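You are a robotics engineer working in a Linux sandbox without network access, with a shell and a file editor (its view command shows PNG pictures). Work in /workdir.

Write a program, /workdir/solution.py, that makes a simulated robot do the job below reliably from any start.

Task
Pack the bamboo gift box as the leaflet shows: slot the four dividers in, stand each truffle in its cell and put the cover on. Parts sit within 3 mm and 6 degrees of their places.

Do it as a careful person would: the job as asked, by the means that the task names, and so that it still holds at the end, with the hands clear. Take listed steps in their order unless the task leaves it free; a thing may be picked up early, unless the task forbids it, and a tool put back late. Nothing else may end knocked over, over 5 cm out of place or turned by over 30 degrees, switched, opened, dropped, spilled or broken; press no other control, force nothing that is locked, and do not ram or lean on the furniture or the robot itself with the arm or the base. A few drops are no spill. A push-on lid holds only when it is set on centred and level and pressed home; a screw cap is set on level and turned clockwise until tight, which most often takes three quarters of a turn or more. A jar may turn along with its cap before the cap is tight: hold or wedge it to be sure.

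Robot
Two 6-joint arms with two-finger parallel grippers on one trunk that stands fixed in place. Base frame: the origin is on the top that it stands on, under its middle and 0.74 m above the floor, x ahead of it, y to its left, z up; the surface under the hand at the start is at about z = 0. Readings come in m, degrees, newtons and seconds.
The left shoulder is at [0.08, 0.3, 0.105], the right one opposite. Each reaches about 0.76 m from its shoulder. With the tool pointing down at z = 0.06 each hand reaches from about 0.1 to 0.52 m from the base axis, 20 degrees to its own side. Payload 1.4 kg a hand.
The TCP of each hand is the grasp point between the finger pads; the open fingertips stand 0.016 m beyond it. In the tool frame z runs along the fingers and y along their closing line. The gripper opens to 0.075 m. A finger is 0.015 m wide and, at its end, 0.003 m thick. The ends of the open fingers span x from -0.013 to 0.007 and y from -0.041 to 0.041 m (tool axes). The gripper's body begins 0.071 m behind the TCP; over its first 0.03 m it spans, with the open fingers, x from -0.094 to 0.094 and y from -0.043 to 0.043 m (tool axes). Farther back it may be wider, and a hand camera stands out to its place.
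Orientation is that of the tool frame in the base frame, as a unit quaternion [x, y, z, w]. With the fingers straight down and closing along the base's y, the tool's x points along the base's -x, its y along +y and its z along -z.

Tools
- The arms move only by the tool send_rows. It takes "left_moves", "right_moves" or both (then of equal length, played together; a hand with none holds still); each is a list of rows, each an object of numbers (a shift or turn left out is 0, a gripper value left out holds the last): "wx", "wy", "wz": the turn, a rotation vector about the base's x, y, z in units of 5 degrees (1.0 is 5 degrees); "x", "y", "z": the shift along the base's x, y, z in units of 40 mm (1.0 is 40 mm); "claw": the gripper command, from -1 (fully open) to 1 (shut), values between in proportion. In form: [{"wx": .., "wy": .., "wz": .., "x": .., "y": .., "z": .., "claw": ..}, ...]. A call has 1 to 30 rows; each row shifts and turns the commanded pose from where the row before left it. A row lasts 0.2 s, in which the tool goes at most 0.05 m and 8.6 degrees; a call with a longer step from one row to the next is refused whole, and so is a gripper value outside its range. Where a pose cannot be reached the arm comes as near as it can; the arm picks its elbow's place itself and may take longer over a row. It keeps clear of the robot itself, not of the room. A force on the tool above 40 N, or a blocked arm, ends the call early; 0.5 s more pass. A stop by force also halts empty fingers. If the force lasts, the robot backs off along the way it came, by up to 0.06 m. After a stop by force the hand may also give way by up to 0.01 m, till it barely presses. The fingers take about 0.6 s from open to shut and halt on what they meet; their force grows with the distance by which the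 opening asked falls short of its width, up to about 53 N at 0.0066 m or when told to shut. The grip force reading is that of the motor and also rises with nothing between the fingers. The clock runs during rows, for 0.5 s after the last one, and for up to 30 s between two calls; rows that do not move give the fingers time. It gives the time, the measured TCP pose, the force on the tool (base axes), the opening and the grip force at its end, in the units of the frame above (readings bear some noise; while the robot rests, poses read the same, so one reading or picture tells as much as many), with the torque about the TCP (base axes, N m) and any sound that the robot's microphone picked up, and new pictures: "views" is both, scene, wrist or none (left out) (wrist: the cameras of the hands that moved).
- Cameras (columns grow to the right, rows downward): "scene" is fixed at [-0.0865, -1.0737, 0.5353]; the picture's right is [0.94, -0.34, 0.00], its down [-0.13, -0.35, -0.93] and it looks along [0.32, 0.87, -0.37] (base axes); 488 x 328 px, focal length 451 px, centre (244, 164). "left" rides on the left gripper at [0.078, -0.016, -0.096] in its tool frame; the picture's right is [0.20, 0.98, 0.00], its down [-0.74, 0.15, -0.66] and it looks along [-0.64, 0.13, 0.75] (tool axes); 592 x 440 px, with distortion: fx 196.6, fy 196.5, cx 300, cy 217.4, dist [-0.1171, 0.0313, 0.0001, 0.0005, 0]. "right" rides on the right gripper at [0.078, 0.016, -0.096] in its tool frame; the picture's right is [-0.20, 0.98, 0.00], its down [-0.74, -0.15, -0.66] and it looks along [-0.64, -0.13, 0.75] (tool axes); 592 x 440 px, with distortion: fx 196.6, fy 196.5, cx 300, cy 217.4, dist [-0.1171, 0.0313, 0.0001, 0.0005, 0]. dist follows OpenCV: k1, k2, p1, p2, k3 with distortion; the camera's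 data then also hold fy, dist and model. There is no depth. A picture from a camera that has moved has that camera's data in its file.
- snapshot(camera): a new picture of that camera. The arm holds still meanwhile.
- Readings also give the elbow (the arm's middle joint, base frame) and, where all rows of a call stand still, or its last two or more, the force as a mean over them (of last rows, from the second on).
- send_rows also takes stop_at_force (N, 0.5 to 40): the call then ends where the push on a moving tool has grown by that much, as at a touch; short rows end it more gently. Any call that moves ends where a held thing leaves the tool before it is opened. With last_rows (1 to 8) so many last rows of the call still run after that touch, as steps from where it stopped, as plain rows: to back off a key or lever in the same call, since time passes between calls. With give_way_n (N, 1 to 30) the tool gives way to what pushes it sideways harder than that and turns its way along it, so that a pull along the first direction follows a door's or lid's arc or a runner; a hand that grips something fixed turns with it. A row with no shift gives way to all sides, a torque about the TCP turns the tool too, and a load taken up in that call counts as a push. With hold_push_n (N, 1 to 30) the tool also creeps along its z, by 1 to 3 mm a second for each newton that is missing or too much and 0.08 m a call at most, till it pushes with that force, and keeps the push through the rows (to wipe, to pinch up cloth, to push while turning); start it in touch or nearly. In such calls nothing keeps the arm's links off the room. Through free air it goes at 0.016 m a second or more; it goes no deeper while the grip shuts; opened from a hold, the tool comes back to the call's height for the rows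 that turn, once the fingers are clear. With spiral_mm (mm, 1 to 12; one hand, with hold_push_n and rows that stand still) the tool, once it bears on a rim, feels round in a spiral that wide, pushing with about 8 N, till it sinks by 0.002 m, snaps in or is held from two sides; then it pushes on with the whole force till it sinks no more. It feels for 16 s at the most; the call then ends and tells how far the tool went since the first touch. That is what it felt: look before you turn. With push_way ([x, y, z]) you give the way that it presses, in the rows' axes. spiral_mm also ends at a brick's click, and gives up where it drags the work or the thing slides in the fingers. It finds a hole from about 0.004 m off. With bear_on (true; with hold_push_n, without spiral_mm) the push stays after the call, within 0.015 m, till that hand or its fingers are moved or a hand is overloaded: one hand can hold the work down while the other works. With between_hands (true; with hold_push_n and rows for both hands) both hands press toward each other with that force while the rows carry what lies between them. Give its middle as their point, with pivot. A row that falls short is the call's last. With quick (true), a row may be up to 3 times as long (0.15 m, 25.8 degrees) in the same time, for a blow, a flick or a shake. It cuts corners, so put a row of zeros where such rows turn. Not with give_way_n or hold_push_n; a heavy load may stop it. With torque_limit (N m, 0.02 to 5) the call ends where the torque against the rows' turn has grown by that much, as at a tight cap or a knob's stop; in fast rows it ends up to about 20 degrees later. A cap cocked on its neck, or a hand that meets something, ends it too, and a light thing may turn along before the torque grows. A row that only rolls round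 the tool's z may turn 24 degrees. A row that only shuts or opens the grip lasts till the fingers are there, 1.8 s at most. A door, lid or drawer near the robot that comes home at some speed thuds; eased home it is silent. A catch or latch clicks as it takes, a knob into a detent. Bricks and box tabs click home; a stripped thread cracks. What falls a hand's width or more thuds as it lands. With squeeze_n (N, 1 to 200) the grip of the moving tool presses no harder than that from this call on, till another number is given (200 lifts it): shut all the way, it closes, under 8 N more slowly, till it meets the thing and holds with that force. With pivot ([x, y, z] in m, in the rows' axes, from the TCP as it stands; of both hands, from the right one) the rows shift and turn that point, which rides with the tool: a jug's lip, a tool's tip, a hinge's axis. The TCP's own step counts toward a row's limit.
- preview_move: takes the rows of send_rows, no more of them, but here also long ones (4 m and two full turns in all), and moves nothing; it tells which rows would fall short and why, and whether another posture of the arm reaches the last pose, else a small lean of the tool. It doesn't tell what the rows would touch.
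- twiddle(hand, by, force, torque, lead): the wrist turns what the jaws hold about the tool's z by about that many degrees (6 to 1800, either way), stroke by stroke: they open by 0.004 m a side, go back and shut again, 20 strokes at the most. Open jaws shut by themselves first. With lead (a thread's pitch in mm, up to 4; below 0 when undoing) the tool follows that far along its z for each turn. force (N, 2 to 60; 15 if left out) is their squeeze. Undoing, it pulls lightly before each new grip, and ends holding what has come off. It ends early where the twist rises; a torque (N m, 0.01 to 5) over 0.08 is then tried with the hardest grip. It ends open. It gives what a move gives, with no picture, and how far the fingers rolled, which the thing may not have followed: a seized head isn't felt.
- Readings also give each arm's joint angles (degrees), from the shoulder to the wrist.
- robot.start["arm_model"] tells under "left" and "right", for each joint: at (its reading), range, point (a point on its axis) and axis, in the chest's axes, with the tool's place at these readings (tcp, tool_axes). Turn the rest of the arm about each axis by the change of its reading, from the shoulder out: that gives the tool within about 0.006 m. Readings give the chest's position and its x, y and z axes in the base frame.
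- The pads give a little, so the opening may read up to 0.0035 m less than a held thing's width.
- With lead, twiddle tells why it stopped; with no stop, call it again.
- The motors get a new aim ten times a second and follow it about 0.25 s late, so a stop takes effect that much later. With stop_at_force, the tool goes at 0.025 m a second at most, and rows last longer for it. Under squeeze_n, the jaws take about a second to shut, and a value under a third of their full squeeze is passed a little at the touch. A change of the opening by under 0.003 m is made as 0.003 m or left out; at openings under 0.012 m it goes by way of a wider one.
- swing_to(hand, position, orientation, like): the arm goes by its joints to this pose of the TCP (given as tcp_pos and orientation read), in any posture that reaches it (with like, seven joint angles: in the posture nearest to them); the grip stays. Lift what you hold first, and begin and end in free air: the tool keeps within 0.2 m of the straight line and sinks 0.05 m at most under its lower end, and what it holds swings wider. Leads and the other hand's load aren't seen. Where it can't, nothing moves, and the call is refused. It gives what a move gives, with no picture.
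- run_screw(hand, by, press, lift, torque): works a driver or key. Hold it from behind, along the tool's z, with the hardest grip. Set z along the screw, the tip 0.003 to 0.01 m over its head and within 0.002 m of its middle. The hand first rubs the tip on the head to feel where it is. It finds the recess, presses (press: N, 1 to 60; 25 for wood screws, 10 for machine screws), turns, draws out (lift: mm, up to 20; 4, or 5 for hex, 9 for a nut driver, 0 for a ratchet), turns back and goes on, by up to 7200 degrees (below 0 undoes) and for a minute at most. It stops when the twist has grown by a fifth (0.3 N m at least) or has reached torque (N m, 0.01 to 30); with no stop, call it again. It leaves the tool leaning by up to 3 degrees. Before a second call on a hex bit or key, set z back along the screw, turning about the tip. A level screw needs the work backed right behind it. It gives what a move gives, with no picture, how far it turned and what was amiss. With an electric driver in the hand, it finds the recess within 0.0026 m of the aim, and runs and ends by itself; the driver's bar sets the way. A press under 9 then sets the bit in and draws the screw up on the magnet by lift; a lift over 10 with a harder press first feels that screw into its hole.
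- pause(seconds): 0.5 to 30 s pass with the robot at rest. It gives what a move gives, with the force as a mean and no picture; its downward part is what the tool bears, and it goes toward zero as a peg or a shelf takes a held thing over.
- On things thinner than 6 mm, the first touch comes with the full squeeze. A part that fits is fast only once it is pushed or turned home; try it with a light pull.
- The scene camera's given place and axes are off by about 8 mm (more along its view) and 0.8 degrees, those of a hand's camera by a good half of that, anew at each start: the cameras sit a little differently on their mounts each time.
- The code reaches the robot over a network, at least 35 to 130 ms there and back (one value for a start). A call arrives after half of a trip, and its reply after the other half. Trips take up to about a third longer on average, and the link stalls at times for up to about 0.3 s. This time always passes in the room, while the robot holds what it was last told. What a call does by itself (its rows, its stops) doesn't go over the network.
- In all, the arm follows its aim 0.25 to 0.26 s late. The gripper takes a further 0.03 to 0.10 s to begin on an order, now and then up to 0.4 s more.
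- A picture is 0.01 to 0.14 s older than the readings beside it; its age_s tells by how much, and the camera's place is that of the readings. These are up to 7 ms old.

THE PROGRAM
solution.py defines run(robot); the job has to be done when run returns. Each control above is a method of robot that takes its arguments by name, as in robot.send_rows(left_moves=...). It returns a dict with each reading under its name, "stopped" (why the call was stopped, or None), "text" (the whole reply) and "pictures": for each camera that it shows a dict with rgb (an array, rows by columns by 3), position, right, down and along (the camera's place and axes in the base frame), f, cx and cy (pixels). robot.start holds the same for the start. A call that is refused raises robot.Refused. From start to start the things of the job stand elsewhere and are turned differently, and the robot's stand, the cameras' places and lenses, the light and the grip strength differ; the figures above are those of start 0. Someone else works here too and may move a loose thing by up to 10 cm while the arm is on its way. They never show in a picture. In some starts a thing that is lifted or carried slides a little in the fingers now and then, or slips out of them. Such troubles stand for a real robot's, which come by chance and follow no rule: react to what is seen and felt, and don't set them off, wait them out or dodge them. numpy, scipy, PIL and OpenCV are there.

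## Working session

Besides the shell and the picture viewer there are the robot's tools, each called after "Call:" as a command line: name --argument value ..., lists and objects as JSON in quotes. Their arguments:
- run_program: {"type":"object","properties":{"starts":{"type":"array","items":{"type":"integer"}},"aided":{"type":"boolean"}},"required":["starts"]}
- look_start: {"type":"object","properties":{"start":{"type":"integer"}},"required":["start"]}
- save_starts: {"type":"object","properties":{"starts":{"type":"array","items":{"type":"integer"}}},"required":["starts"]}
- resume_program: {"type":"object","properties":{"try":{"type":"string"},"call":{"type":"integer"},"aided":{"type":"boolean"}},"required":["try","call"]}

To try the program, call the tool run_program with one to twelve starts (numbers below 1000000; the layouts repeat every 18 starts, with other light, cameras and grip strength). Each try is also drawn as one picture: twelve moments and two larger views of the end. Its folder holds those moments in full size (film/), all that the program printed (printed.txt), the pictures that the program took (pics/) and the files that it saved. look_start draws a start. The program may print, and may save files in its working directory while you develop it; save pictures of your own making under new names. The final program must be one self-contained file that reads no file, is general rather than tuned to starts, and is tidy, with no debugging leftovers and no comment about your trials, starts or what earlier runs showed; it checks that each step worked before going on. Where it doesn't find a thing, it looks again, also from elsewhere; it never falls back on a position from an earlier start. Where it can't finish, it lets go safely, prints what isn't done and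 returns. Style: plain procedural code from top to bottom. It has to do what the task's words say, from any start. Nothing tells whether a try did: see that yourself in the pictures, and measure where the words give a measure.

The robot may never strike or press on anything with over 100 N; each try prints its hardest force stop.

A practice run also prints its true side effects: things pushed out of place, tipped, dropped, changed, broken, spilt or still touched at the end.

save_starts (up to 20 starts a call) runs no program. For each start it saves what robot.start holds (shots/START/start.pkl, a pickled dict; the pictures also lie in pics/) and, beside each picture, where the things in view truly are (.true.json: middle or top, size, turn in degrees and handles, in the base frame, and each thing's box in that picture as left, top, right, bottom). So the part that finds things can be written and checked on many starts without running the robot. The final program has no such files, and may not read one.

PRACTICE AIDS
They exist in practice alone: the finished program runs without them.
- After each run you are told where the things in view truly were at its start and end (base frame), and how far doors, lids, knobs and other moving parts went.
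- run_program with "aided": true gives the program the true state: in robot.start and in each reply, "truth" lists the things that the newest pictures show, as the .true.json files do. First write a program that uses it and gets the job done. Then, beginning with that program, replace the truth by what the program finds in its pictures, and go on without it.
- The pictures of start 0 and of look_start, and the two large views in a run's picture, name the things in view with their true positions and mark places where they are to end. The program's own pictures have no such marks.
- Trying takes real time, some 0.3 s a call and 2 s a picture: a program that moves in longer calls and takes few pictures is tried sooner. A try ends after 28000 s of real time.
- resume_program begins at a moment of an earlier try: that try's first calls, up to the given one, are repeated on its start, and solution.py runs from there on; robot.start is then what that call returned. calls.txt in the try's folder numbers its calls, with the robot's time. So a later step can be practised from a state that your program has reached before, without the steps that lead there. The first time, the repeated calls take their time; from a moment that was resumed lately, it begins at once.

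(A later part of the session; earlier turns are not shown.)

```bash
cd /workdir/dev/p; cat f_truffle* g_go*
```

```text
# ---------------------------------------------------------------- seeing truffles
# A truffle is a dict of its kind, its middle and its axis (from foot to top).

KINDS = ("pink", "white", "dark")
HALF_HEIGHT, DOT = 14 * MM, 13.2 * MM
PROFILE = np.array([(12, -14), (13, -2), (12.3, 5), (11.2, 8.8), (8.6, 11.5), (4.5, 13.1), (2, 13.8)]) * MM
SKIN = np.array([(r * np.cos(a), r * np.sin(a), z) for r, z in PROFILE for a in np.arange(36) * 10 * DEG])
UP = np.array([0, 0, 1.0])
GRAIN, PATCH = 0.5 * MM, 76


def axis_for(tilt, yaw):
    return np.array([np.sin(tilt) * np.cos(yaw), np.sin(tilt) * np.sin(yaw), np.cos(tilt)])


LYING = [axis_for(tilt * DEG, yaw * DEG) for tilt, step in ((86, 15), (110, 20), (134, 30)) for yaw in range(0, 360, step)]


def tilt_of(axis):
    return np.arccos(np.clip(axis[2], -1, 1))


def is_lying(axis):
    return tilt_of(axis) > 50 * DEG


def along(axis, position):
    """A pose whose z runs along the axis and whose y is level."""
    return shift(*position, np.arctan2(axis[1], axis[0])) @ twist([0, 0, 0, 0, tilt_of(axis), 0])


def blur(image, mm):
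    return cv2.GaussianBlur(image.astype(np.float32), (0, 0), mm)


def ring_mean(image, inner, outer):
    steps = np.arange(-int(outer), int(outer) + 1)
    radius = np.hypot(*np.meshgrid(steps, steps))
    ring = ((radius >= inner) & (radius <= outer)).astype(np.float32)
    return cv2.filter2D(image.astype(np.float32), -1, ring / ring.sum())


def body_evidence(kind, colours):
    """From 0 to 1: how much colours look like that chocolate."""
    (warm, red), bright = hues(colours), colours.mean(-1)
    if kind == "pink":
        return ramp(red, 0.15, 0.3) * ramp(red - warm, -0.05, 0.1)
    if kind == "dark":
        return ramp(bright, 0.55, 0.4) * ramp(warm, -0.15, -0.02) * ramp(warm - red, 0.3, 0.15) * ramp(red, 0.01, 0.06)
    return ramp(bright, 0.2, 0.42) * ramp(warm + 0.25 * ramp(bright, 1, 1.15), -0.06, 0.03) * ramp(red, 0.14, 0.07)


def dot_tone(kind, colours):
    """A tone in which the dot on that chocolate stands out, and how much the hue is like the dot's (0 to 1)."""
    (warm, red), green = hues(colours), np.log(colours[..., 1] + 0.03)
    if kind == "pink":
        return -2 * red, ramp(red, 0.19, 0.11) * ramp(warm, -0.22, -0.12)
    if kind == "dark":
        return green, ramp(warm - red, 0.1, 0.28)
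    return -0.7 * green, ramp(red, 0.06, 0.16)


def dot_evidence(kind, colours, per_mm):
    """From 0 to 1: how much each place looks like the dot, which stands out on nearly all sides."""
    tone, hue = dot_tone(kind, blur(colours, per_mm))
    steps = [(round(5 * per_mm * np.cos(a)), round(5 * per_mm * np.sin(a))) for a in np.arange(8) * 45 * DEG]
    return hue * ramp(tone - np.sort([np.roll(tone, step, (0, 1)) for step in steps], 0)[-3], 0.1, 0.4)


def patch_at(picture, point):
    """The picture as a camera would take it that looks straight at the point."""
    camera = camera_of(picture)
    distance = norm(point - camera[:3, 3])
    view = along((point - camera[:3, 3]) / distance, camera[:3, 3])
    steps = np.arange(-PATCH, PATCH + 1) * GRAIN
    pixels, good = in_view(picture, apply(inv(camera) @ view, np.stack(np.meshgrid(steps, steps, distance), -1)[:, :, 0]))
    colours = np.maximum(cv2.remap(picture["image"], pixels.astype(np.float32), None, cv2.INTER_CUBIC), 0)
    smooth = blur(colours, 0.7)
    mixed = np.dstack([smooth.mean(2), 1.5 * (smooth[..., 0] - smooth[..., 2]), 1.5 * (smooth[..., 0] - smooth[..., 1])])
    change = np.stack(np.gradient(mixed, axis=(1, 0)), -1) * distance / picture["f"] / GRAIN
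    return dict(view=view, distance=distance, colours=colours, good=good, change=change, level=smooth.mean(2) + 0.2)


def in_patch(patch, points):
    points = apply(inv(patch["view"]), points)
    return points[..., :2] / points[..., 2:] * patch["distance"] / GRAIN + PATCH


def contour(patch, middle, axis):
    """Points along a truffle's outline in the patch, and their outward normals."""
    hull = cv2.convexHull(in_patch(patch, apply(along(axis, middle), SKIN)).astype(np.float32))[:, 0]
    hull = np.vstack([hull, hull[:1]])
    length = np.r_[0, np.cumsum(norm(np.diff(hull, axis=0), axis=1))]
    points = np.transpose([np.interp(np.arange(48) / 48 * length[-1], length, column) for column in hull.T])
    normals = (np.roll(points, -1, 0) - np.roll(points, 1, 0))[:, ::-1] * [1, -1]
    return points, normals / norm(normals, axis=1, keepdims=True)


def facing(patch, axis):
    return -axis @ patch["view"][:3, 2]


def match_truffle(patch, kind, middle, axes, reach):
    """The best (score, middle, axis) among these axes and all places across the view within reach of the middle."""
    reach, ways = int(reach / GRAIN), np.array([(np.cos(a), np.sin(a)) for a in np.arange(12) * 15 * DEG])
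    steps = norm(patch["change"] @ ways.T, axis=2) / patch["level"][..., None]
    edges = np.where(patch["good"][..., None], ramp(steps - np.roll(steps, 6, 2), 0.008, 0.06), 0.25)
    edges = [blur(cv2.dilate(edges[..., k], np.ones((2, 2))), 1) for k in range(12)]
    body = blur(np.where(patch["good"], body_evidence(kind, patch["colours"]), 0.3), 1)
    dot = cv2.dilate(dot_evidence(kind, patch["colours"], MM / GRAIN) * patch["good"], np.ones((3, 3)))

    def mean_at(images, points):
        corners = np.clip(np.round(points).astype(int) - reach, 0, 2 * (PATCH - reach))
        return np.mean([image[v:v + 2 * reach + 1, u:u + 2 * reach + 1] for image, (u, v) in zip(images, corners)], 0)

    found = []
    for axis in axes:
        points, normals = contour(patch, middle, axis)
        turns = np.round(np.arctan2(normals[:, 1], normals[:, 0]) / (15 * DEG)).astype(int) % 12
        score = mean_at([edges[turn] for turn in turns], points) + 0.1 * (axis[2] == 1) - 0.03 * (axis[2] < 0)
        score += 0.5 * (mean_at([body] * 24, (points - 7 * normals)[::2]) - mean_at([body] * 24, (points + 7 * normals)[::2]))
        shows, must_show = ramp(facing(patch, axis), -0.1, 0.3), ramp(facing(patch, axis), 0.6, 0.75)
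        dotted = mean_at([dot], [in_patch(patch, middle + DOT * axis)])
        score += 0.5 * shows * dotted + 0.15 * (1 - shows) - 0.25 * must_show * ramp(dotted, 0.5, 0.1)
        v, u = np.unravel_index(score.argmax(), score.shape)
        found.append((score[v, u], middle + patch["view"][:3, :2] @ [u - reach, v - reach] * GRAIN, axis))
    return max(found, key=lambda one: one[0])


def dot_in(patch, kind, guess, reach=4 * MM):
    """The middle of the dot in the patch near a guessed point, or None."""
    places = np.stack(np.meshgrid(*[np.arange(2 * PATCH + 1)] * 2), -1)
    near = patch["good"] & (norm(places - in_patch(patch, guess), axis=2) * GRAIN < reach)
    fits = dot_evidence(kind, patch["colours"], MM / GRAIN) * near
    if fits.max() < 0.4:
        return None
    at, tone = places.reshape(-1, 2)[blur(fits, 2).argmax()], dot_tone(kind, patch["colours"])[0]
    for _ in range(3):
        radius = norm(places - at, axis=2) * GRAIN / MM
        ground, top = np.median(tone[(radius > 4.5) & (radius < 6)]), np.median(tone[radius < 2.5])
        share = ramp((tone - ground) / max(top - ground, 0.01), 0.35, 0.65) * (radius < 4.7)
        at = np.average(places.reshape(-1, 2), 0, share.ravel() + 1e-9)
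    return at


def at_height(patch, pixel, height):
    """The point of that height which shows at a pixel of the patch."""
    eye, way = patch["view"][:3, 3], patch["view"][:3, :3] @ np.r_[(pixel - PATCH) * GRAIN, patch["distance"]]
    return eye + way * (height - eye[2]) / way[2]


def in_box(point):
    return np.abs(apply(inv(place_of("box")), point)[:2]).max() < 78 * MM


def off_slate(point):
    """How far a point lies outside the slate, and in which direction."""
    local = apply(inv(place_of("slate")), point)[:2]
    out = np.sign(local) * np.maximum(np.abs(local) - SLATE_HALF, 0)
    return norm(out) if "slate" in WORLD["found"] else np.inf, np.arctan2(out[1], out[0]) + yaw_of(place_of("slate"))


def ways_to_rest(point):
    """A truffle stands or lies; with its foot partly on the slate it tilts away from that."""
    distance, outward = off_slate(point)
    return [UP] + LYING + [axis_for(tilt * DEG, outward) for tilt in (15, 19, 24) if 3 * MM < distance < 21 * MM]


def resting(patch, middle, axis):
    """The point on the line of sight to a truffle's middle where it rests on the box, the table, the slate or its edge."""
    pixel = in_patch(patch, middle)
    on_slate = off_slate(at_height(patch, pixel, HALF_HEIGHT + SLATE_TOP / 2))[0] < 6 * MM
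    ground = FLOOR if in_box(middle) else SLATE_TOP * (0.5 if 0.5 < axis[2] < 1 else on_slate)
    return at_height(patch, pixel, ground + (13 * MM if is_lying(axis) else HALF_HEIGHT))


def refine_truffle(patch, middle, axis, dot, turn):
    """Fits the middle, at its height, and the axis, within about that turn, to the outline and the dot."""
    start, x, offsets = along(axis, middle), np.zeros(5), np.arange(-4, 4.1, 0.5)
    pixel = patch["distance"] / 0.15

    def pose_for(x):
        return start @ twist(np.r_[x, 0])

    for _ in range(3):
        points, normals = contour(patch, pose_for(x)[:3, 3], pose_for(x)[:3, 2])
        across = points[:, None] + normals[:, None] * offsets[:, None]
        change = sample(patch["change"].reshape(*patch["good"].shape, 6), across).reshape(48, -1, 3, 2)
        steps = norm(np.einsum("nkcd,nd->nkc", change, normals), axis=2)
        rows, at = np.arange(48), 1 + (steps * np.exp(-offsets ** 2 / 24))[:, 1:-1].argmax(1)
        low, top, high = (steps[rows, at + k] for k in (-1, 0, 1))
        found = offsets[at] + np.clip(0.25 * (low - high) / np.minimum(low - 2 * top + high, -1e-9), -0.5, 0.5)
        level, good = sample(np.dstack([patch["level"], patch["good"]]), across).transpose(2, 0, 1)
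        weights = ramp(top / level[:, 8], 0.01, 0.08) * (good.min(1) > 0.9) / pixel

        def supports(x):
            return (in_patch(patch, apply(pose_for(x), SKIN)) @ normals.T).max(0)

        def misses(x):
            pose = pose_for(x)
            spot = [] if dot is None else (in_patch(patch, pose[:3, 3] + DOT * pose[:3, 2]) - dot) / (0.3 * pixel)
            return np.r_[(supports(x) - wanted) * weights / 1.2, spot, (pose[2, 3] - middle[2]) / (0.2 * MM), x[3:] / turn]

        wanted = supports(x) + found
        x = least_squares(misses, x, loss="soft_l1", f_scale=0.7, x_scale=[MM] * 3 + [0.1] * 2, max_nfev=8).x
    return pose_for(x)[:3, 3], pose_for(x)[:3, 2]


def see_truffle(picture, kind, near, reach=16 * MM, known=None):
    """The truffle of that kind near a place, or None. Its axis may be known already."""
    patch = patch_at(picture, near)
    score, middle, axis = match_truffle(patch, kind, near, ways_to_rest(near) if known is None else [known], reach)
    if score < 0.55:
        return None
    middle = resting(patch, middle, axis)
    patch = patch_at(picture, middle)
    _, middle, axis = match_truffle(patch, kind, middle, ways_to_rest(middle) if known is None else [known], 5 * MM)
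    middle = resting(patch, middle, axis)
    dot = dot_in(patch, kind, middle + DOT * axis) if facing(patch, axis) > 0.35 else None
    if axis[2] == 1 and dot is not None:
        middle = at_height(patch, dot, middle[2] + DOT) - DOT * UP
    elif axis[2] == 1 or known is not None:
        middle = refine_truffle(patch, middle, axis, dot, 0.5 * DEG)[0]
    else:
        middle, axis = refine_truffle(patch, middle, axis, dot, (20 if is_lying(axis) else 4) * DEG)
    points, normals = contour(patch, middle, axis)
    inner = sample(np.dstack([body_evidence(kind, patch["colours"]) * patch["good"], patch["good"]]), points - 8 * normals)
    score = match_truffle(patch, kind, middle, [axis], 1.5 * MM)[0]
    if score < 0.8 or inner[:, 0].sum() < 0.3 * inner[:, 1].sum() + 1:
        return None
    return dict(kind=kind, middle=middle, axis=axis, score=score)


def truffle_hints(picture):
    """Places in a picture that look somewhat like a truffle: (strength, kind, place)."""
    camera = camera_of(picture)
    colours, good, places = from_above(picture, camera, 20 * MM, camera[:2, 3], 0.3, 1.5 * MM)
    distance = norm(places - camera[:3, 3], axis=-1)
    good &= (distance < 0.38) & ~behind_leaflet(camera[:3, 3], places)
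    good &= (norm(places[..., :2], axis=-1) > 0.06) & (places[..., 0] > 0.02)
    good &= np.abs(apply(inv(place_of("cover")), places)[..., :2]).max(-1) > 0.095
    good &= np.abs(apply(inv(place_of("stand")), places)[..., :2]).max(-1) > 0.078
    hints = []
    for kind in KINDS:
        body = body_evidence(kind, colours) * good
        strength = ring_mean(body, 0, 6) - 1.3 * ring_mean(body, 14, 18)
        if kind == "white":
            strength = np.maximum(0.6 * strength, 1.2 * dot_evidence(kind, colours, 1 / 1.5) * (ring_mean(colours.mean(2), 4, 6) > 0.5))
        strength = blur(strength * good, 1)
        peaks = (strength == cv2.dilate(strength, np.ones((17, 17)))) & (strength > 0.25)
        hints += [(value - far, kind, place - 3 * MM * UP)
                  for value, far, place in zip(strength[peaks], distance[peaks], places[peaks])]
    return hints


def spot_truffles(pictures):
    """All truffles that the pictures show, the surest first."""
    found = []
    hints = [(*hint, picture) for picture in pictures for hint in truffle_hints(picture)]
    for _, kind, place, picture in sorted(hints, key=lambda hint: -hint[0])[:150]:
        if any(norm(place - one["middle"]) < 22 * MM and one["score"] > 1.6 for one in found):
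            continue
        truffle = see_truffle(picture, kind, place)
        if truffle and truffle["score"] > 1:
            rivals = [one for one in found if norm((truffle["middle"] - one["middle"])[:2]) < 21 * MM]
            if all(one["score"] < truffle["score"] for one in rivals):
                found = [one for one in found if not any(one is rival for rival in rivals)] + [truffle]
    return sorted(found, key=lambda one: -one["score"])
# ---------------------------------------------------------------- getting about

HIGH, INNER = 0.09, 0.28
LOOKOUTS = {"left": [(0.4, 15), (0.4, -20), (0.4, -58), (0.2, -85), (0.2, -42), (0.2, 5)],
            "right": [(0.4, -25), (0.4, 5), (0.4, 35), (0.4, 65), (0.19, 75), (0.19, 35), (0.19, -5), (0.19, -50)]}


def hand_points(poses, width):
    """Points on the outside of the fingers, the gripper's body and the wrist, for a tool pose or a list of them."""
    points = [(x, y, z) for x in (-94, 0, 94) for y in (-65, 0, 65) for z in (-100, -180)]
    points += [(x, y, -65) for x in (-94, -70, -47, 0, 47, 70, 94) for y in range(-60, 61, 20)]
    for z in (16, 13, 10, 7, 4, 0, -5, -12, -20, -32, -48):
        back, thick = (np.interp(-z, (-16, 4, 24, 48), sizes) for sizes in ((-7, -27, -47, -94), (3, 10, 17, 29)))
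        points += [(x, side * (width / MM / 2 + y), z) for x in np.linspace(back, 6, 4 + (z < -10) * 2)
                   for y in (0, thick) for side in (-1, 1)]
    return np.array(points) * MM @ poses[..., :3, :3].swapaxes(-1, -2) + poses[..., None, :3, 3]


def gap_to(blocks, place, points):
    points, blocks = apply(inv(place), points)[..., None, :], np.array(blocks)
    return np.maximum(blocks[:, :3] - points, points - blocks[:, 3:6]).max(-1).min(-1)


def leaflet_gap(points):
    return gap_to([block((-12, 200), (-225, 225), (-100, 320), OTHER)], WORLD["leaflet"], points)


def around(hand, radius, bearing, height):
    """The tool pointing down at that distance and bearing from the arm's base."""
    x, y = ARMS[hand]["base"][:2] + radius * np.array([np.cos(bearing), np.sin(bearing)])
    return pointing((x, y, height), bearing)


def radius_of(hand, point):
    return norm(point[..., :2] - ARMS[hand]["base"][:2], axis=-1)


def nearer_hand(point):
    return min(HANDS, key=lambda hand: radius_of(hand, point))


def raised(pose, height):
    return shift(z=max(0, height - pose[2, 3])) @ pose


def drawn_in(hand, pose):
    outward = (pose[:3, 3] - ARMS[hand]["base"])[:2]
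    return shift(*outward * min(0, INNER / norm(outward) - 1)) @ pose


def rise(hand, height=HIGH):
    tool = tool_pose(hand)
    if tool[2, 3] < height - 0.01:
        move(hand, eased(hand, raised(tool, height)), stride=20 * MM)


def swing(hand, goal, height):
    """Goes over everything to a place above the goal; by way of the inside where the leaflet is near the way."""
    rise(hand, height)
    stops = [eased(hand, raised(goal, height))]
    poses = way_to(hand, ARMS[hand]["angles"], solve(hand, stops[0])[0][0], 15 * MM)
    gaps = leaflet_gap(hand_points(poses, ARMS[hand]["width"])).min(1)
    if gaps.min() < min(35 * MM, gaps[0], gaps[-1]) - 8 * MM:
        stops[:0] = [eased(hand, drawn_in(hand, pose)) for pose in (tool_pose(hand), stops[0])]
    for stop in stops:
        if not move(hand, stop):
            raise Trouble("the %s arm was stopped on its way" % hand)


def park(hand):
    if not ARMS[hand].get("parked"):
        swing(hand, around(hand, 0.25, np.sign(ARMS[hand]["base"][1]) * 50 * DEG, 0.12), HIGH)
        ARMS[hand]["parked"] = True


def travel(hand, goal, height=HIGH):
    """Goes to a place above the goal, with the other arm out of the way."""
    park(HANDS[hand == "left"])
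    ARMS[hand]["parked"] = False
    swing(hand, goal, height)


def look_out(hand, radius, bearing, height):
    """Goes to look down from that place, or from as far out toward it as the leaflet leaves room."""
    while radius > 0.2 and leaflet_gap(hand_points(around(hand, radius, bearing, height), 75 * MM)).min() < 10 * MM:
        radius -= 0.01
    travel(hand, around(hand, radius, bearing, height))


def survey(hand):
    """Pictures of all the table within the arm's reach, each time from somewhat other places."""
    arm, pictures = ARMS[hand], []
    arm["surveys"] = arm.get("surveys", -1) + 1
    aside = np.sign(arm["base"][1]) * (0, 16, 8)[arm["surveys"] % 3]
    for radius, bearing in LOOKOUTS[hand]:
        look_out(hand, radius, (bearing + aside) * DEG, 0.13)
        pictures.append(look(hand))
    return pictures


def locate(hand, name):
    """Takes a picture and brings the thing's place up to date."""
    loosen(name, 0.7 * MM, 0.3 * DEG)
    picture = look(hand)
    if not (sight(picture, name) or discover([picture], name)):
        raise Trouble("the %s is not to be seen" % name)
    return picture


def visit(hand, name):
    """Looks at a thing from above; if it isn't there, looks for it all over the table."""
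    for _ in range(3):
        place = place_of(name)[:3, 3]
        look_out(hand, np.clip(radius_of(hand, place), 0.2, 0.42), bearing_of(hand, place), 0.125)
        try:
            picture = locate(hand, name)
        except Trouble:
            discover(survey(hand), name)
            continue
        if norm(place_of(name)[:3, 3] - place) < 0.03:
            return picture
    raise Trouble("the %s is not to be found" % name)


def close_in(hand, name, relative, within, stride=15 * MM):
    """Moves to a pose given in a thing's frame, looking and correcting till the tool is there."""
    for _ in range(5):
        before = place_of(name)
        if not move(hand, before @ relative, within, stride):
            raise Trouble("the %s hand met something" % hand)
        picture = locate(hand, name)
        if norm((place_of(name) - before)[:3, 3]) > 15 * MM or abs(yaw_of(inv(before) @ place_of(name))) > 12 * DEG:
            raise Trouble("the %s has moved" % name)
        if off_by(hand, place_of(name) @ relative) < within or presses(hand):
            break
    if off_by(hand, place_of(name) @ relative) > within + 3 * MM:
        raise Trouble("the %s hand doesn't get to its place at the %s" % (hand, name))
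    return picture


# ---------------------------------------------------------------- holding

def take(hand, what, sizes, squeeze, width=0):
    """Shuts the fingers, no farther than that width, on a thing whose size lies between the two given."""
    WORLD["taken"] = dict(hand=hand, what=what, sizes=sizes, pose=tool_pose(hand))
    grip(hand, width, squeeze_n=squeeze)


def holding():
    """Whether the fingers bear on the thing that they took; a low reading of their force is taken again."""
    taken = WORLD["taken"]
    for _ in range(3 if taken else 0):
        arm = ARMS[taken["hand"]]
        if taken["sizes"][0] < arm["width"] < taken["sizes"][1] and arm["force"] > 0.6:
            return True
        send(taken["hand"], [{"x": 0.0}])
    return False


def check_hold():
    if not holding():
        raise Trouble("the %s isn't between the fingers" % WORLD["taken"]["what"])


def let_go(hand, width):
    grip(hand, width)
    WORLD["taken"] = None


def insist(step, hand, height=HIGH):
    """Tries a step at the box up to three times, as long as the hand holds its thing."""
    for tries_left in (2, 1, 0):
        try:
            return step()
        except Trouble as trouble:
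            if not (tries_left and holding()):
                raise
            print("Trying again, as", trouble)
            rise(hand, height)
            visit(hand, "box")


def give_back():
    """Sets a thing that is still in the fingers down where it was taken, and lifts the hands clear."""
    taken = WORLD["taken"]
    if holding():
        if off_by(taken["hand"], taken["pose"]) > 10 * MM:
            travel(taken["hand"], taken["pose"], max(HIGH, taken["pose"][2, 3] + 0.06))
            move(taken["hand"], eased(taken["hand"], shift(z=25 * MM) @ taken["pose"]), MM)
            move(taken["hand"], shift(z=8 * MM) @ taken["pose"], MM, 6 * MM)
        move(taken["hand"], shift(z=MM) @ taken["pose"], stride=4 * MM)
    if taken:
        let_go(taken["hand"], max(15 * MM, ARMS[taken["hand"]]["width"] + 8 * MM))
    for hand in HANDS:
        rise(hand)
```

```bash
cd /workdir/dev/p; cat h_plan* i_strip* j_pack*
```

```text
# ---------------------------------------------------------------- choosing how to take a thing and set it down

def room_at(points, but=None):
    """How far points are from all that stands on the table, but for one thing."""
    gaps = [norm(points[..., :2], axis=-1) - np.where(points[..., 2] < 0.06, 0.062, 0.045),
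            leaflet_gap(points), gap_to(solids("box"), place_of("box"), points), gap_to(SLATE, place_of("slate"), points)]
    if but != "stand":
        gaps.append(gap_to([block((-78, 78), (-72, 72), (0, 32 if WORLD["waiting"] else 22), OTHER)], place_of("stand"), points))
    if but != "cover":
        gaps.append(gap_to([block((-88, 88), (-88, 88), (0, 44), OTHER), block((-14, 14), (-14, 14), (0, 64), OTHER)],
                           place_of("cover"), points))
    gaps += [norm(points - one["middle"], axis=-1) - 18 * MM for one in WORLD["loose"] if one is not but]
    return np.min(gaps, 0)


def awkwardness(hand, poses, way, width, but=None, floor=0.0):
    """A cost for each tool pose, which is come at from the pose that way(poses) gives; infinite where it can't be done."""
    poses = np.array(poses)
    angles, margin = solve(hand, poses)
    margin = np.minimum(margin, solve(hand, way(poses))[1])
    cost, fit = np.full(len(poses), np.inf), margin > 2 * DEG
    if fit.any():
        points = hand_points(np.array([poses[fit], way(poses[fit])]), width)
        room = np.minimum(room_at(points, but), points[..., 2] - floor).min((0, 2))
        cost[fit] = (np.arccos(np.clip(-poses[fit, 2, 2], -1, 1)) / (20 * DEG) + np.abs(angles[fit, 5]) / (180 * DEG)
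                     + 2 * ramp(margin[fit], 12 * DEG, 0) + ramp(radius_of(hand, poses[fit, :3, 3]), 0.4, 0.5)
                     + 2 * ramp(room, 8 * MM, 0) + 10 * ramp(room, 0, -2 * MM))
        cost[fit] = np.where(room > -2 * MM, cost[fit], np.inf)
    return cost


def from_over(poses):
    return shift(z=28 * MM) @ poses


def from_behind(poses):
    return poses @ shift(z=-35 * MM)


def can_get_to(hand, goal):
    """Asks the robot whether the arm gets there without meeting the robot itself."""
    park(HANDS[hand == "left"])
    arm = ARMS[hand]
    poses = way_to(hand, arm["angles"], solve(hand, goal)[0][0], 35 * MM)[::-4][::-1]
    rows = rows_along(np.concatenate([[links(hand, arm["aim"], true=False)[-1]], poses]))
    return "last pose" not in WORLD["robot"].preview_move(**{hand + "_moves": rows})["text"]


def easiest(costs, what):
    """Where in an array of costs the least one lies."""
    costs = np.array(costs)
    if not np.isfinite(costs.min()):
        raise Trouble("there is no way to " + what)
    return np.unravel_index(costs.argmin(), costs.shape)
# ---------------------------------------------------------------- the dividers
# A divider's frame lies in the middle of its top edge, with x along it.

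STRIP_LEANS = np.array([0, 10, 20, 30]) * DEG
JIGGLE = np.array([(0, 0, 18), (0.8, 0.5, 17.2), (-0.8, -0.5, 16.5), (1.5, -0.6, 15.8), (-1.5, 0.6, 15.1),
                   (2, 0, 14.4), (-1.5, 0, 13.6), (0.5, -0.8, 12.6), (0, 0.6, 11.4)]) * MM
JIGGLE_HOME = np.array([(0.8, -0.4, 8), (-0.8, 0.4, 6), (0, 0, 3), (0, 0, -0.5)]) * MM


def strip_hold(lean):
    return pointing((-3 * MM, 0, -12 * MM), 0, lean) @ shift(z=-16 * MM)


def either_end(seat):
    return np.array([seat, seat @ shift(yaw=np.pi)])


def strip_costs(hand, name, seat, hold):
    return awkwardness(hand, place_of(name) @ either_end(seat) @ hold, from_over, 12 * MM, name)


def notch_evidence(picture, y):
    """How much the top edge of a divider in the stand differs from itself where its notches would be."""
    points = [[(side * (PITCH / 2 + step) + x, y, STAND_TOP) for x in (-MM, 0, MM)] for step in (-9 * MM, 0, 9 * MM) for side in (-1, 1)]
    pixels, good = in_view(picture, apply(expect(picture, "stand")[0], points))
    inner, notch, outer = np.log(sample(picture["image"], pixels).mean(1) + 0.03).reshape(3, 2, 3)
    good = good.reshape(3, 2, 3).all((0, 2))
    return np.minimum(norm(notch - inner, axis=1), norm(notch - outer, axis=1)) @ good / max(good.sum(), 1)


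def held_strip(picture, hold):
    """The tool's pose in the frame of the divider that it holds over the box, where its near end shows against the wood."""
    camera, cell = hold @ ARMS[picture["hand"]]["eye"], 0.25 * MM
    colours, _, places = from_above(picture, camera, 0, (-STRIP_HALF, 0), 30 * MM, cell)
    corners = np.array([(x, y, z) for x in (-STRIP_HALF, 0) for y in (-1.5 * MM, 1.5 * MM) for z in (0, -STRIP_HEIGHT)])
    corners += (camera[:3, 3] - corners) * corners[:, 2:] / (corners[:, 2:] - camera[2, 3])
    hull = cv2.convexHull(((corners - places[0, 0])[:, :2] / cell).round().astype(np.int32))
    shape = blur(cv2.fillConvexPoly(np.zeros(colours.shape[:2], np.uint8), hull, 1), 2)
    warm, red = hues(colours[84:157])
    fits = cv2.matchTemplate(ramp(red, 0.2, 0.07) * ramp(warm, 0.03, 0.12), shape[96:145, 96:168], cv2.TM_CCOEFF_NORMED)
    if fits.max() < 0.55:
        raise Trouble("the divider isn't to be seen in the hand")
    aside, along_it = (np.unravel_index(fits.argmax(), fits.shape) - np.array([12, 96])) * cell
    return shift(-along_it, -0.5 * aside, 0, 0.35 * aside / STRIP_HALF) @ hold


def strip_rise(picture, seat):
    """How far a divider's pale top edge stands above its seat, toward either end."""
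    heights, pose = np.arange(-12, 26, 0.5) * MM, expect(picture, "box")[0] @ seat
    points = [[[((x + step) * MM, 0, z) for step in range(-8, 9, 2)] for z in heights] for x in (-44, 44)]
    wood = ramp(hues(sample(picture["image"], project(picture, apply(pose, points))))[1], 0.05, 0.2).mean(2)
    steps, eye = gaussian_filter1d(wood, 3, order=1, mode="nearest"), inv(pose)[:3, 3]
    if steps.max(1).min() < 0.025:
        raise Trouble("a divider is neither in the stand nor in its slots")
    return heights[steps.argmax(1)] - 1.5 * MM * eye[2] / abs(eye[1])


def view_strip(hand, seat):
    """Looks at a divider in the box from the side."""
    views = np.array([seat @ pointing((0, 0, 60 * MM), yaw * DEG) for yaw in (70, 90, 110, -70, -90, -110)])
    views = np.array([eased(hand, view) for view in place_of("box") @ views])
    travel(hand, views[easiest(awkwardness(hand, views, np.copy, 15 * MM), "look at the divider")], 0.08)
    return locate(hand, "box")


def lift_strip(hand, name, rest, seat):
    """Takes a divider from the stand or the box, and gives the tool's pose in its frame."""
    lean, end = easiest([strip_costs(hand, name, rest, hold) + strip_costs(hand, "box", seat, hold).min()
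                         for hold in map(strip_hold, STRIP_LEANS)], "carry a divider to its slots")
    hold = strip_hold(STRIP_LEANS[lean])
    grasp = either_end(rest)[end] @ hold
    travel(hand, place_of(name) @ grasp)
    grip(hand, 19 * MM)
    close_in(hand, name, shift(z=22 * MM) @ grasp, 1.5 * MM)
    close_in(hand, name, grasp, MM, 6 * MM)
    take(hand, "divider", (1.2 * MM, 4.5 * MM), 200)
    check_hold()
    move(hand, shift(z=15 * MM) @ tool_pose(hand), stride=6 * MM)
    loosen(name, 2 * MM, DEG)
    rise(hand)
    check_hold()
    return hold


def level_strip(hand, goal):
    """A divider that caught on a wall has turned in the fingers; pressed on the walls beside its slots, it comes level."""
    move(hand, shift(z=34 * MM) @ goal, stride=6 * MM)
    aside = shift(*12 * MM * goal[:3, 1])
    for height in (34, 24, 20, 17, 15, 13, 11):
        if height > 16 or not presses(hand):
            move(hand, shift(z=height * MM) @ aside @ goal, stride=4 * MM)


def slot_in(hand, seat, hold):
    """Lowers the divider that the hand holds into its slots in the box, jiggling it as its ends enter them."""
    seat = either_end(seat)[easiest(strip_costs(hand, "box", seat, hold), "reach the divider's slots")]
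    travel(hand, place_of("box") @ seat @ hold)
    locate(hand, "box")
    hold = held_strip(close_in(hand, "box", seat @ shift(z=36 * MM) @ hold, 1.5 * MM), hold)
    close_in(hand, "box", seat @ shift(z=21 * MM) @ hold, 0.8 * MM, 6 * MM)
    for offset in JIGGLE:
        move(hand, place_of("box") @ seat @ shift(*offset) @ hold, stride=3 * MM)
    check_hold()
    close_in(hand, "box", seat @ shift(z=10 * MM) @ hold, 1.5 * MM, 4 * MM)
    for offset in JIGGLE_HOME:
        if not presses(hand):
            move(hand, place_of("box") @ seat @ shift(*offset) @ hold, stride=3 * MM)
    if (tool_pose(hand) - seat @ hold)[2, 3] > 4 * MM:
        level_strip(hand, place_of("box") @ seat @ hold)
        raise Trouble("the divider doesn't go down into its slots")
    let_go(hand, 15 * MM)
    move(hand, shift(z=25 * MM) @ tool_pose(hand), stride=6 * MM)
    loosen("box", 2 * MM, DEG)


def put_divider():
    """The first two dividers go in with their notches up, the other two across them."""
    k, hand = WORLD["slotted"], nearer_hand(place_of("stand")[:3, 3])
    seat = shift(yaw=k // 2 * np.pi / 2) @ shift(0, (k % 2 - 0.5) * PITCH, RIM)
    if len(WORLD["waiting"]) + k == len(STAND_SLOTS):
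        picture = visit(hand, "stand")
        y = max(WORLD["waiting"], key=lambda y: notch_evidence(picture, y))
        hold = lift_strip(hand, "stand", shift(0, y, STAND_TOP), seat)
        WORLD["waiting"].remove(y)
        try:
            insist(lambda: slot_in(hand, seat, hold), hand)
        except Trouble:
            WORLD["waiting"] += [y] * holding()
            raise
    for allowed in (2.5 * MM, 3.5 * MM, 5 * MM):
        rise_now = strip_rise(view_strip(hand, seat), seat).mean()
        if rise_now < allowed:
            WORLD["slotted"] += 1
            return
        hold = lift_strip(hand, "box", shift(z=rise_now) @ seat, seat)
        insist(lambda: slot_in(hand, seat, hold), hand)
# ---------------------------------------------------------------- the truffles

CELLS = {(i, j): KINDS[abs(i) + abs(j)] for i in (-1, 0, 1) for j in (-1, 0, 1)}
WIDE, NARROW = 41 * MM, 31 * MM
CELL_YAWS = np.array([quarter * 90 + extra for quarter in range(4) for extra in (-15, 0, 15)]) * DEG
YAWS = np.arange(0, 360, 15) * DEG
# Where a truffle's middle lies in the tool's frame when it is taken round its waist, and when it is taken by its top.
BY_THE_WAIST, BY_THE_TOP = np.array([[-1.5, 0, 12.5], [-1.5, 0, 21.5]]) * MM


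def cell_middle(cell):
    return np.array([cell[0] * PITCH, cell[1] * PITCH, FLOOR + HALF_HEIGHT])


def cell_of(truffle):
    return tuple(int(k) for k in np.round(apply(inv(place_of("box")), truffle["middle"])[:2] / PITCH))


def failures_at(truffle):
    return sum(norm(truffle["middle"] - place) < 20 * MM for place in WORLD["failed"])


def list_truffles(pictures):
    """Notes the truffles that are still to be packed, and the places where the table is bare."""
    study(pictures, "slate")
    found = [one for one in spot_truffles(pictures) if cell_of(one) not in WORLD["filled"]]
    found.sort(key=lambda one: 0.25 * failures_at(one) - one["score"])
    wanted = [kind for cell, kind in CELLS.items() if cell not in WORLD["filled"]]
    WORLD["loose"] = [one for kind in KINDS for one in [one for one in found if one["kind"] == kind][:wanted.count(kind)]]
    total = count = 0
    for picture in pictures:
        camera = camera_of(picture)
        colours, good, places = from_above(picture, camera, 0, (0.3, 0), 0.3, 10 * MM)
        weight = good / norm(places - camera[:3, 3], axis=-1) ** 4
        total, count = total + weight * (colours.mean(-1) > 0.65) * (np.abs(hues(colours)[0]) < 0.15), count + weight
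    WORLD["bare"] = places[cv2.erode(total / (count + 1), np.ones((7, 7)), borderValue=0) > 0.5]


def inspect(truffle):
    """Looks steeply down on a truffle, which shows best how it rests, and renews its place and those of its neighbours."""
    for _ in range(3):
        hand, place = nearer_hand(truffle["middle"]), truffle["middle"]
        look_out(hand, np.clip(radius_of(hand, place) + 0.02, 0.16, 0.44), bearing_of(hand, place), 0.1)
        picture, truffle["score"] = look_about(hand), 0
        for one in WORLD["loose"]:
            seen = norm(one["middle"] - place) < 0.08 and see_truffle(picture, one["kind"], one["middle"], 20 * MM)
            if seen and seen["score"] > 1.2:
                one.update(seen)
        if truffle["score"]:
            return
        others = [one["middle"] for one in WORLD["loose"] if one is not truffle]
        strays = [one for one in spot_truffles([picture]) if one["kind"] == truffle["kind"] and one["score"] > 1.2
                  and cell_of(one) not in WORLD["filled"] and all(norm(one["middle"] - other) > 25 * MM for other in others)]
        if not strays:
            break
        truffle.update(strays[0])
    raise Trouble("a %s truffle isn't where it was" % truffle["kind"])


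def holds(leans, yaws, middle=BY_THE_WAIST):
    """Tool poses in a truffle's frame, for each lean and yaw."""
    return np.array([[pointing((0, 0, 0), yaw, lean) @ shift(*-middle) for yaw in yaws] for lean in leans])


def cell_costs(hand, cell, options):
    poses = place_of("box") @ shift(*cell_middle(cell)) @ options.reshape(-1, 4, 4)
    return awkwardness(hand, poses, from_over, NARROW).reshape(options.shape[:2])


def plan_pick(truffle, cell):
    """The hand, its pose, its way there and its opening; if it can be, such that the truffle goes straight to its cell."""
    leans = np.array([-32, -24, -12, 0, 8, 16, 24, 30, 36]) * DEG
    if is_lying(truffle["axis"]):
        leans = np.outer([1, -1], tilt_of(truffle["axis"]) - np.array([36, 28, 20, 0]) * DEG).ravel()
    way, width = (from_over, NARROW) if in_box(truffle["middle"]) else (from_behind, WIDE)
    grasps = along(truffle["axis"], truffle["middle"]) @ np.array([holds(leans, YAWS), holds(leans, YAWS, BY_THE_TOP)])
    costs = np.array([awkwardness(hand, grasps.reshape(-1, 4, 4), way, width, truffle) for hand in HANDS])
    onward = np.array([cell_costs(hand, cell, holds(leans, CELL_YAWS)).min(1) for hand in HANDS])
    onward = np.minimum(onward, 8) + 10 * ramp(np.abs(leans), 36 * DEG, 120 * DEG)
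    costs = costs.reshape(-1, *grasps.shape[:3]) + onward[:, None, :, None]
    costs[:, 1] += 4
    for _ in range(120):
        at = easiest(costs, "take the %s truffle" % truffle["kind"])
        hand, grasp = HANDS[at[0]], grasps[at[1:]]
        if can_get_to(hand, grasp) and can_get_to(hand, way(grasp)):
            return hand, grasp, way, width
        costs[at] = np.inf
    raise Trouble("the robot is in its own way at the %s truffle" % truffle["kind"])


def see_again(hand, truffle, reach):
    """Brings a truffle's place up to date by a new picture; tells how far it lies from where it was thought to be."""
    seen = see_truffle(look_about(hand), truffle["kind"], truffle["middle"], reach, truffle["axis"])
    if not seen or seen["score"] < 1.1:
        raise Trouble("a %s truffle has moved" % truffle["kind"])
    moved, truffle["middle"] = seen["middle"] - truffle["middle"], seen["middle"]
    return moved


def take_gently(hand):
    """Shuts the fingers on a truffle from close by and only a little past its width, so that they leave no dent."""
    for width in np.array([24.3, 23.5, 23.5, 22.5, 21.5]) * MM:
        grip(hand, width + 6.7 * MM, squeeze_n=1)
        take(hand, "truffle", (18 * MM, 29 * MM), 1, width)
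        if ARMS[hand]["force"] > 1.85:
            break
    check_hold()


def pick_truffle(truffle, cell):
    """Takes the truffle; gives the hand, its lean against the truffle and the truffle's middle in the tool's frame."""
    hand, grasp, way, width = plan_pick(truffle, cell)
    travel(hand, way(way(grasp)))
    grip(hand, width)
    move(hand, eased(hand, shift(z=12 * MM) @ way(grasp)), 3 * MM, 20 * MM)
    grasp = shift(*see_again(hand, truffle, 20 * MM)) @ grasp
    for step in (way, np.copy):
        for _ in range(3):
            move(hand, step(grasp), MM, 8 * MM)
            grasp = shift(*see_again(hand, truffle, 10 * MM)) @ grasp
            if off_by(hand, step(grasp)) < 2.2 * MM:
                break
    if off_by(hand, grasp) > 5 * MM:
        raise Trouble("the %s hand doesn't get to a truffle" % hand)
    held = inv(tool_pose(hand)) @ along(truffle["axis"], truffle["middle"])
    take_gently(hand)
    move(hand, way(tool_pose(hand)), stride=10 * MM)
    check_hold()
    WORLD["loose"] = [one for one in WORLD["loose"] if one is not truffle]
    return hand, np.arctan2(-held[0, 2], -held[2, 2]), held[:3, 3] * [1, 0, 1]


def dot_off(picture, cell, hang=0.0):
    """How far the dot of a truffle that stands in a cell, or hangs so much higher, is from the cell's middle."""
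    top = apply(place_of("box"), cell_middle(cell) + (DOT + hang) * UP)
    patch = patch_at(picture, top)
    dot = dot_in(patch, CELLS[cell], top, 9 * MM)
    if dot is None:
        raise Trouble("the top of a %s truffle isn't to be seen in its cell" % CELLS[cell])
    return (apply(inv(place_of("box")), at_height(patch, dot, top[2])) - cell_middle(cell))[:2]


def see_in_cell(picture, cell):
    """The truffle in a cell, or None, and how far it is from standing in the cell's middle."""
    middle = apply(place_of("box"), cell_middle(cell))
    seen = see_truffle(picture, CELLS[cell], middle, 12 * MM)
    return seen, norm((seen["middle"] - middle)[:2]) if seen and not is_lying(seen["axis"]) else np.inf


def set_in_cell(hand, options, cell):
    """Stands the truffle in its cell, and shifts it till it stays in the middle when it is let go."""
    goal = shift(*cell_middle(cell)) @ options[easiest(cell_costs(hand, cell, options), "reach the cell")]
    travel(hand, place_of("box") @ goal)
    locate(hand, "box")
    close_in(hand, "box", shift(z=30 * MM) @ goal, 1.5 * MM)
    for tries_left in range(7, -1, -1):
        check_hold()
        close_in(hand, "box", shift(z=4 * MM) @ goal, MM, 6 * MM)
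        move(hand, place_of("box") @ shift(z=-2.5 * MM) @ goal, stride=2 * MM)
        picture = locate(hand, "box")
        tool = inv(place_of("box")) @ tool_pose(hand)
        off = dot_off(picture, cell, max(0, (tool - goal)[2, 3] + 1.5 * MM))
        if norm(off) < 1.4 * MM or not tries_left:
            let_go(hand, NARROW)
            off = dot_off(locate(hand, "box"), cell)
            if not (tries_left and 1.8 * MM < norm(off) < 4.5 * MM):
                break
            take_gently(hand)
            tool = inv(place_of("box")) @ tool_pose(hand)
            goal[2, 3] = tool[2, 3] + 1.5 * MM
        goal[:2, 3] = tool[:2, 3] - off


def check_cell(hand, cell):
    """Draws the hand out of a cell; a truffle that doesn't stand in its middle is noted as loose again."""
    move(hand, from_over(tool_pose(hand)), stride=8 * MM)
    seen, off = see_in_cell(locate(hand, "box"), cell)
    if not seen:
        raise Trouble("a %s truffle isn't to be seen in its cell" % CELLS[cell])
    if off < min(2.1 + 0.25 * failures_at(seen), 2.6) * MM:
        WORLD["filled"].add(cell)
    else:
        WORLD["failed"].append(seen["middle"])
        WORLD["loose"].append(seen)


def set_aside(hand, kind, lean, middle):
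    """Sets the truffle on the bare table where both hands can get at it, as nearly upright as the hand can lean."""
    spots = WORLD["bare"] + HALF_HEIGHT * UP
    far = np.maximum(*[radius_of(one, spots) for one in HANDS])
    spots = spots[np.argsort(10 * ramp(far, 0.4, 0.6) + 5 * ramp(room_at(spots), 80 * MM, 25 * MM) + 3 * ramp(spots[:, 0], 0.2, 0.1))]
    reachable = np.clip(lean, -33 * DEG, 38 * DEG)
    for spot in spots[:200:10]:
        poses = shift(*spot + 5 * MM * ramp(abs(lean - reachable), 0, 20 * DEG) * UP) @ holds([reachable], YAWS, middle)[0]
        costs = awkwardness(hand, poses, from_over, WIDE)
        pose = poses[costs.argmin()]
        if np.isfinite(costs.min()) and can_get_to(hand, pose):
            travel(hand, pose)
            move(hand, from_over(pose), 2 * MM, 20 * MM)
            look_about(hand)
            check_hold()
            move(hand, pose, stride=5 * MM)
            let_go(hand, WIDE)
            move(hand, eased(hand, from_behind(tool_pose(hand))), stride=10 * MM)
            WORLD["loose"].append(dict(kind=kind, middle=spot, axis=UP))
            return
    raise Trouble("there is no room to set a truffle down")


def check_cells():
    """Looks at all the cells with each hand; where neither shows a truffle in place, the cell counts as open again."""
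    offs = []
    for hand in HANDS:
        picture = visit(hand, "box")
        offs.append([see_in_cell(picture, cell)[1] for cell in CELLS])
    WORLD["filled"] = {cell for cell, off in zip(CELLS, np.min(offs, 0)) if off < 2.8 * MM}


def put_truffle():
    """Brings one truffle to its cell, or to a place from which it can get there."""
    if not WORLD["loose"]:
        list_truffles(survey("left") + survey("right") + [visit("right", "box")])
    if not WORLD["loose"]:
        raise Trouble("no more truffles are to be found")
    truffle = min(WORLD["loose"], key=lambda one: (not in_box(one["middle"]), failures_at(one), "score" in one, one["middle"][1]))
    try:
        inspect(truffle)
        cell = min((cell for cell, kind in CELLS.items() if kind == truffle["kind"] and cell not in WORLD["filled"]),
                   key=lambda cell: (cell != cell_of(truffle), radius_of("right", apply(place_of("box"), cell_middle(cell)))))
        hand, lean, middle = pick_truffle(truffle, cell)
        options = holds([lean], CELL_YAWS, middle)
        if cell_costs(hand, cell, options).min() < 9:
            insist(lambda: set_in_cell(hand, options, cell), hand)
            check_cell(hand, cell)
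        else:
            set_aside(hand, truffle["kind"], lean, middle)
    except Trouble:
        WORLD["failed"].append(truffle["middle"])
        WORLD["loose"] = []
        raise
    if len(WORLD["filled"]) == len(CELLS):
        check_cells()
```

```bash
cd /workdir/dev/p; cat k_cover* m_main*; cat ../e8.py ../e9.py ../build.py; cat /workdir/runs/029_start3/printed.txt | head -60; ls -la /workdir/runs/029_start3
```

```text
# ---------------------------------------------------------------- the cover
# The cover's frame lies in the middle of its lower edge.

KNOB_GRIP, CARRY = 46 * MM, 0.125
COVER_CORNERS = np.array([(x, y, 0) for x in (-84, 84) for y in (-84, 84)]) * MM


def seats_for(hold):
    return np.array([shift(z=FLOOR, yaw=quarter * np.pi / 2) @ hold for quarter in range(4)])


def seat_costs(hand, hold):
    return awkwardness(hand, place_of("box") @ seats_for(hold), lambda poses: shift(z=45 * MM) @ poses, 30 * MM, "cover")


def see_cover(picture, guess):
    """The cover's pose in the camera's frame near a guess, or None."""
    pivot = adjoint(shift(z=KNOB_GRIP + 5 * MM))
    for scale in (1, 3):
        spread = pivot @ np.diag(scale * np.r_[[3 * MM] * 3, 3 * DEG, 3 * DEG, 5 * DEG]) ** 2 @ pivot.T
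        seen, support, _ = track(picture, guess, COVER, spread)
        if support > 0.45:
            return seen
    return None


def held_cover(picture, hold):
    """The tool's pose in the frame of the cover that it holds."""
    check_hold()
    eye = ARMS[picture["hand"]]["eye"]
    seen = see_cover(picture, inv(hold @ eye))
    if seen is None:
        raise Trouble("the cover isn't to be seen in the hand")
    return inv(eye @ seen)


def cover_on_box(hand):
    """The cover's pose in the frame of the box, or None if it isn't there."""
    picture = visit(hand, "box")
    box = expect(picture, "box")[0]
    seen = see_cover(picture, box @ shift(z=FLOOR))
    return None if seen is None or (inv(box) @ seen)[2, 3] < 0 else inv(box) @ seen


def lift_cover(hand, name, rest):
    """Takes the cover by its knob from where it rests in that thing's frame, and gives the tool's pose in its frame."""
    options = np.array([pointing((0, 0, KNOB_GRIP), yaw, lean * DEG) @ shift(z=-16 * MM)
                        for lean in (0, 10, 18, 24, 30, 36) for yaw in YAWS])
    costs = awkwardness(hand, place_of(name) @ rest @ options, from_behind, WIDE, "cover", rest[2, 3] + COVER_TOP)
    costs = [cost + seat_costs(hand, hold).min() if np.isfinite(cost) else cost for cost, hold in zip(costs, options)]
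    hold = options[easiest(costs, "carry the cover to the box")]
    travel(hand, place_of(name) @ rest @ from_behind(hold), 0.11)
    grip(hand, WIDE)
    close_in(hand, name, rest @ from_behind(hold), 2 * MM)
    close_in(hand, name, rest @ hold, 1.2 * MM, 6 * MM)
    take(hand, "cover", (8 * MM, 26 * MM), 25)
    check_hold()
    level = raised(tool_pose(hand), CARRY)
    rise(hand, CARRY)
    if name == "cover":
        move(hand, eased(hand, drawn_in(hand, level)), stride=25 * MM)
    return held_cover(look(hand), hold)


def lower_cover(hand, hold):
    """Lowers the cover that the hand holds over the walls of the box, watching that no corner stays behind."""
    quarter, = easiest(seat_costs(hand, hold), "reach the box with the cover")
    travel(hand, place_of("box") @ seats_for(hold)[quarter], CARRY)
    hold = held_cover(locate(hand, "box"), hold)
    for height, within in ((45, 2), (30, 1), (22, 0.7), (14, 1), (7, 2), (-0.5, 3)):
        picture = close_in(hand, "box", shift(z=height * MM) @ seats_for(hold)[quarter], within * MM, 6 * MM)
        hold = held_cover(picture, hold)
        if height < 20 and apply(tool_pose(hand) @ inv(hold), COVER_CORNERS)[:, 2].max() > FLOOR + (height + 5) * MM:
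            raise Trouble("the cover doesn't go down over the box")


def put_cover():
    """Puts the cover on, or sees that it is home; one that rides on the walls is lifted and put on afresh."""
    hand = nearer_hand(place_of("cover")[:3, 3])
    rest = cover_on_box(hand) if WORLD["cover"] == "on" else None
    if rest is None:
        visit(hand, "cover")
        hold = lift_cover(hand, "cover", np.eye(4))
    elif apply(rest, COVER_CORNERS)[:, 2].max() > FLOOR + 7 * MM:
        hold = lift_cover(hand, "box", rest)
    else:
        WORLD["cover"] = "home"
        return
    WORLD["cover"] = "on"
    insist(lambda: lower_cover(hand, hold), hand, CARRY)
    let_go(hand, WIDE)
    move(hand, eased(hand, from_behind(tool_pose(hand))), stride=10 * MM)
    rise(hand, CARRY)
# ---------------------------------------------------------------- the job

def look_around():
    """Finds all the things, and learns from them how each arm truly sits."""
    pictures, needed = [], ("box", "stand", "cover")
    for hand in HANDS:
        own = survey(hand)
        find_fingertips(own)
        for name in needed:
            if (name == "box" or name not in WORLD["found"]) and not study(own, name):
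                study(survey(hand), name)
        pictures += own
        WORLD["leaflet"] = leaflet_at(*search("leaflet", pictures)[0][1:])
    for name in needed:
        if name not in WORLD["found"]:
            raise Trouble("the %s is not to be found" % name)
    list_truffles(pictures)


def keep_at(step, done, turns):
    """Repeats a step till its work is done; after trouble it lets go and starts the step afresh."""
    for _ in range(turns):
        try:
            step()
        except Trouble as trouble:
            print("Starting a step afresh, as", trouble)
            give_back()
        if done():
            return
    raise Trouble("a step has failed too often")


def run(robot):
    set_up(robot)
    try:
        look_around()
        keep_at(put_divider, lambda: WORLD["slotted"] == len(STAND_SLOTS), 10)
        keep_at(put_truffle, lambda: len(WORLD["filled"]) == len(CELLS), 28)
        keep_at(put_cover, lambda: WORLD["cover"] == "home", 6)
    except (Trouble, robot.Refused) as trouble:
        print("Giving up, as", trouble)
    try:
        give_back()
        for hand in HANDS:
            park(hand)
    except (Trouble, robot.Refused) as trouble:
        print("The hands aren't drawn back, as", trouble)
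    if WORLD["cover"] == "home":
        print("The box is packed.")
    else:
        print("Not done: %d of the dividers, %d of the truffles and the cover."
              % (len(STAND_SLOTS) - WORLD["slotted"], len(CELLS) - len(WORLD["filled"])))
run0=run
def run(robot):
    spy()
    try: run0(Tap(robot))
    finally: save()
    verdict()
def run(robot):
    set_up(Tap(robot)); spy()
    try:
        look_around(); keep_at(put_cover, lambda: WORLD["cover"]=="home", 3)
        for hand in HANDS: park(hand)
    except Trouble as e: say('GAVE UP',e)
    finally: save()
    verdict()
import sys,glob
parts=[open('/workdir/dev/p/'+n+'.py').read().strip('\n') for n in sys.argv[1].split(',')]+[open('/workdir/dev/'+n+'.py').read().strip('\n') for n in sys.argv[2:]]
open('/workdir/solution.py','w').write('\n\n\n'.join(parts)+'\n')
Starting a step afresh, as the truffle isn't between the fingers
Starting a step afresh, as a white truffle has moved
Trying again, as the top of a dark truffle isn't to be seen in its cell
Trying again, as the top of a dark truffle isn't to be seen in its cell
Starting a step afresh, as the top of a dark truffle isn't to be seen in its cell
Starting a step afresh, as the truffle isn't between the fingers
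Starting a step afresh, as a white truffle has moved
Starting a step afresh, as a white truffle has moved
Starting a step afresh, as a white truffle has moved
Starting a step afresh, as a white truffle isn't where it was
Starting a step afresh, as a white truffle has moved
Starting a step afresh, as a white truffle has moved
Starting a step afresh, as a white truffle has moved
Starting a step afresh, as a white truffle isn't where it was
Starting a step afresh, as a white truffle isn't where it was
Starting a step afresh, as a white truffle has moved
Starting a step afresh, as a white truffle has moved
Starting a step afresh, as a white truffle has moved
Starting a step afresh, as a white truffle has moved
Starting a step afresh, as a white truffle has moved
Giving up, as a step has failed too often
Not done: 0 of the dividers, 2 of the truffles and the cover.
done 4 7 off calls 1743 pics 587 cpu 323
total 1620
drwxr-xr-x  2 agent agent    4096 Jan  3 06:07 .
drwxr-xr-x 40 agent agent    4096 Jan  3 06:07 ..
-rw-r--r--  1 agent agent   39276 Jan  1  1970 calls.txt
-rw-r--r--  1 agent agent 1375875 Jan  1  1970 film.png
-rw-r--r--  1 agent agent    1323 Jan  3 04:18 printed.txt
-rw-r--r--  1 agent agent   87783 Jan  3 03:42 solution.py
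-rw-r--r--  1 agent agent  136826 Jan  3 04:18 trace.txt
```

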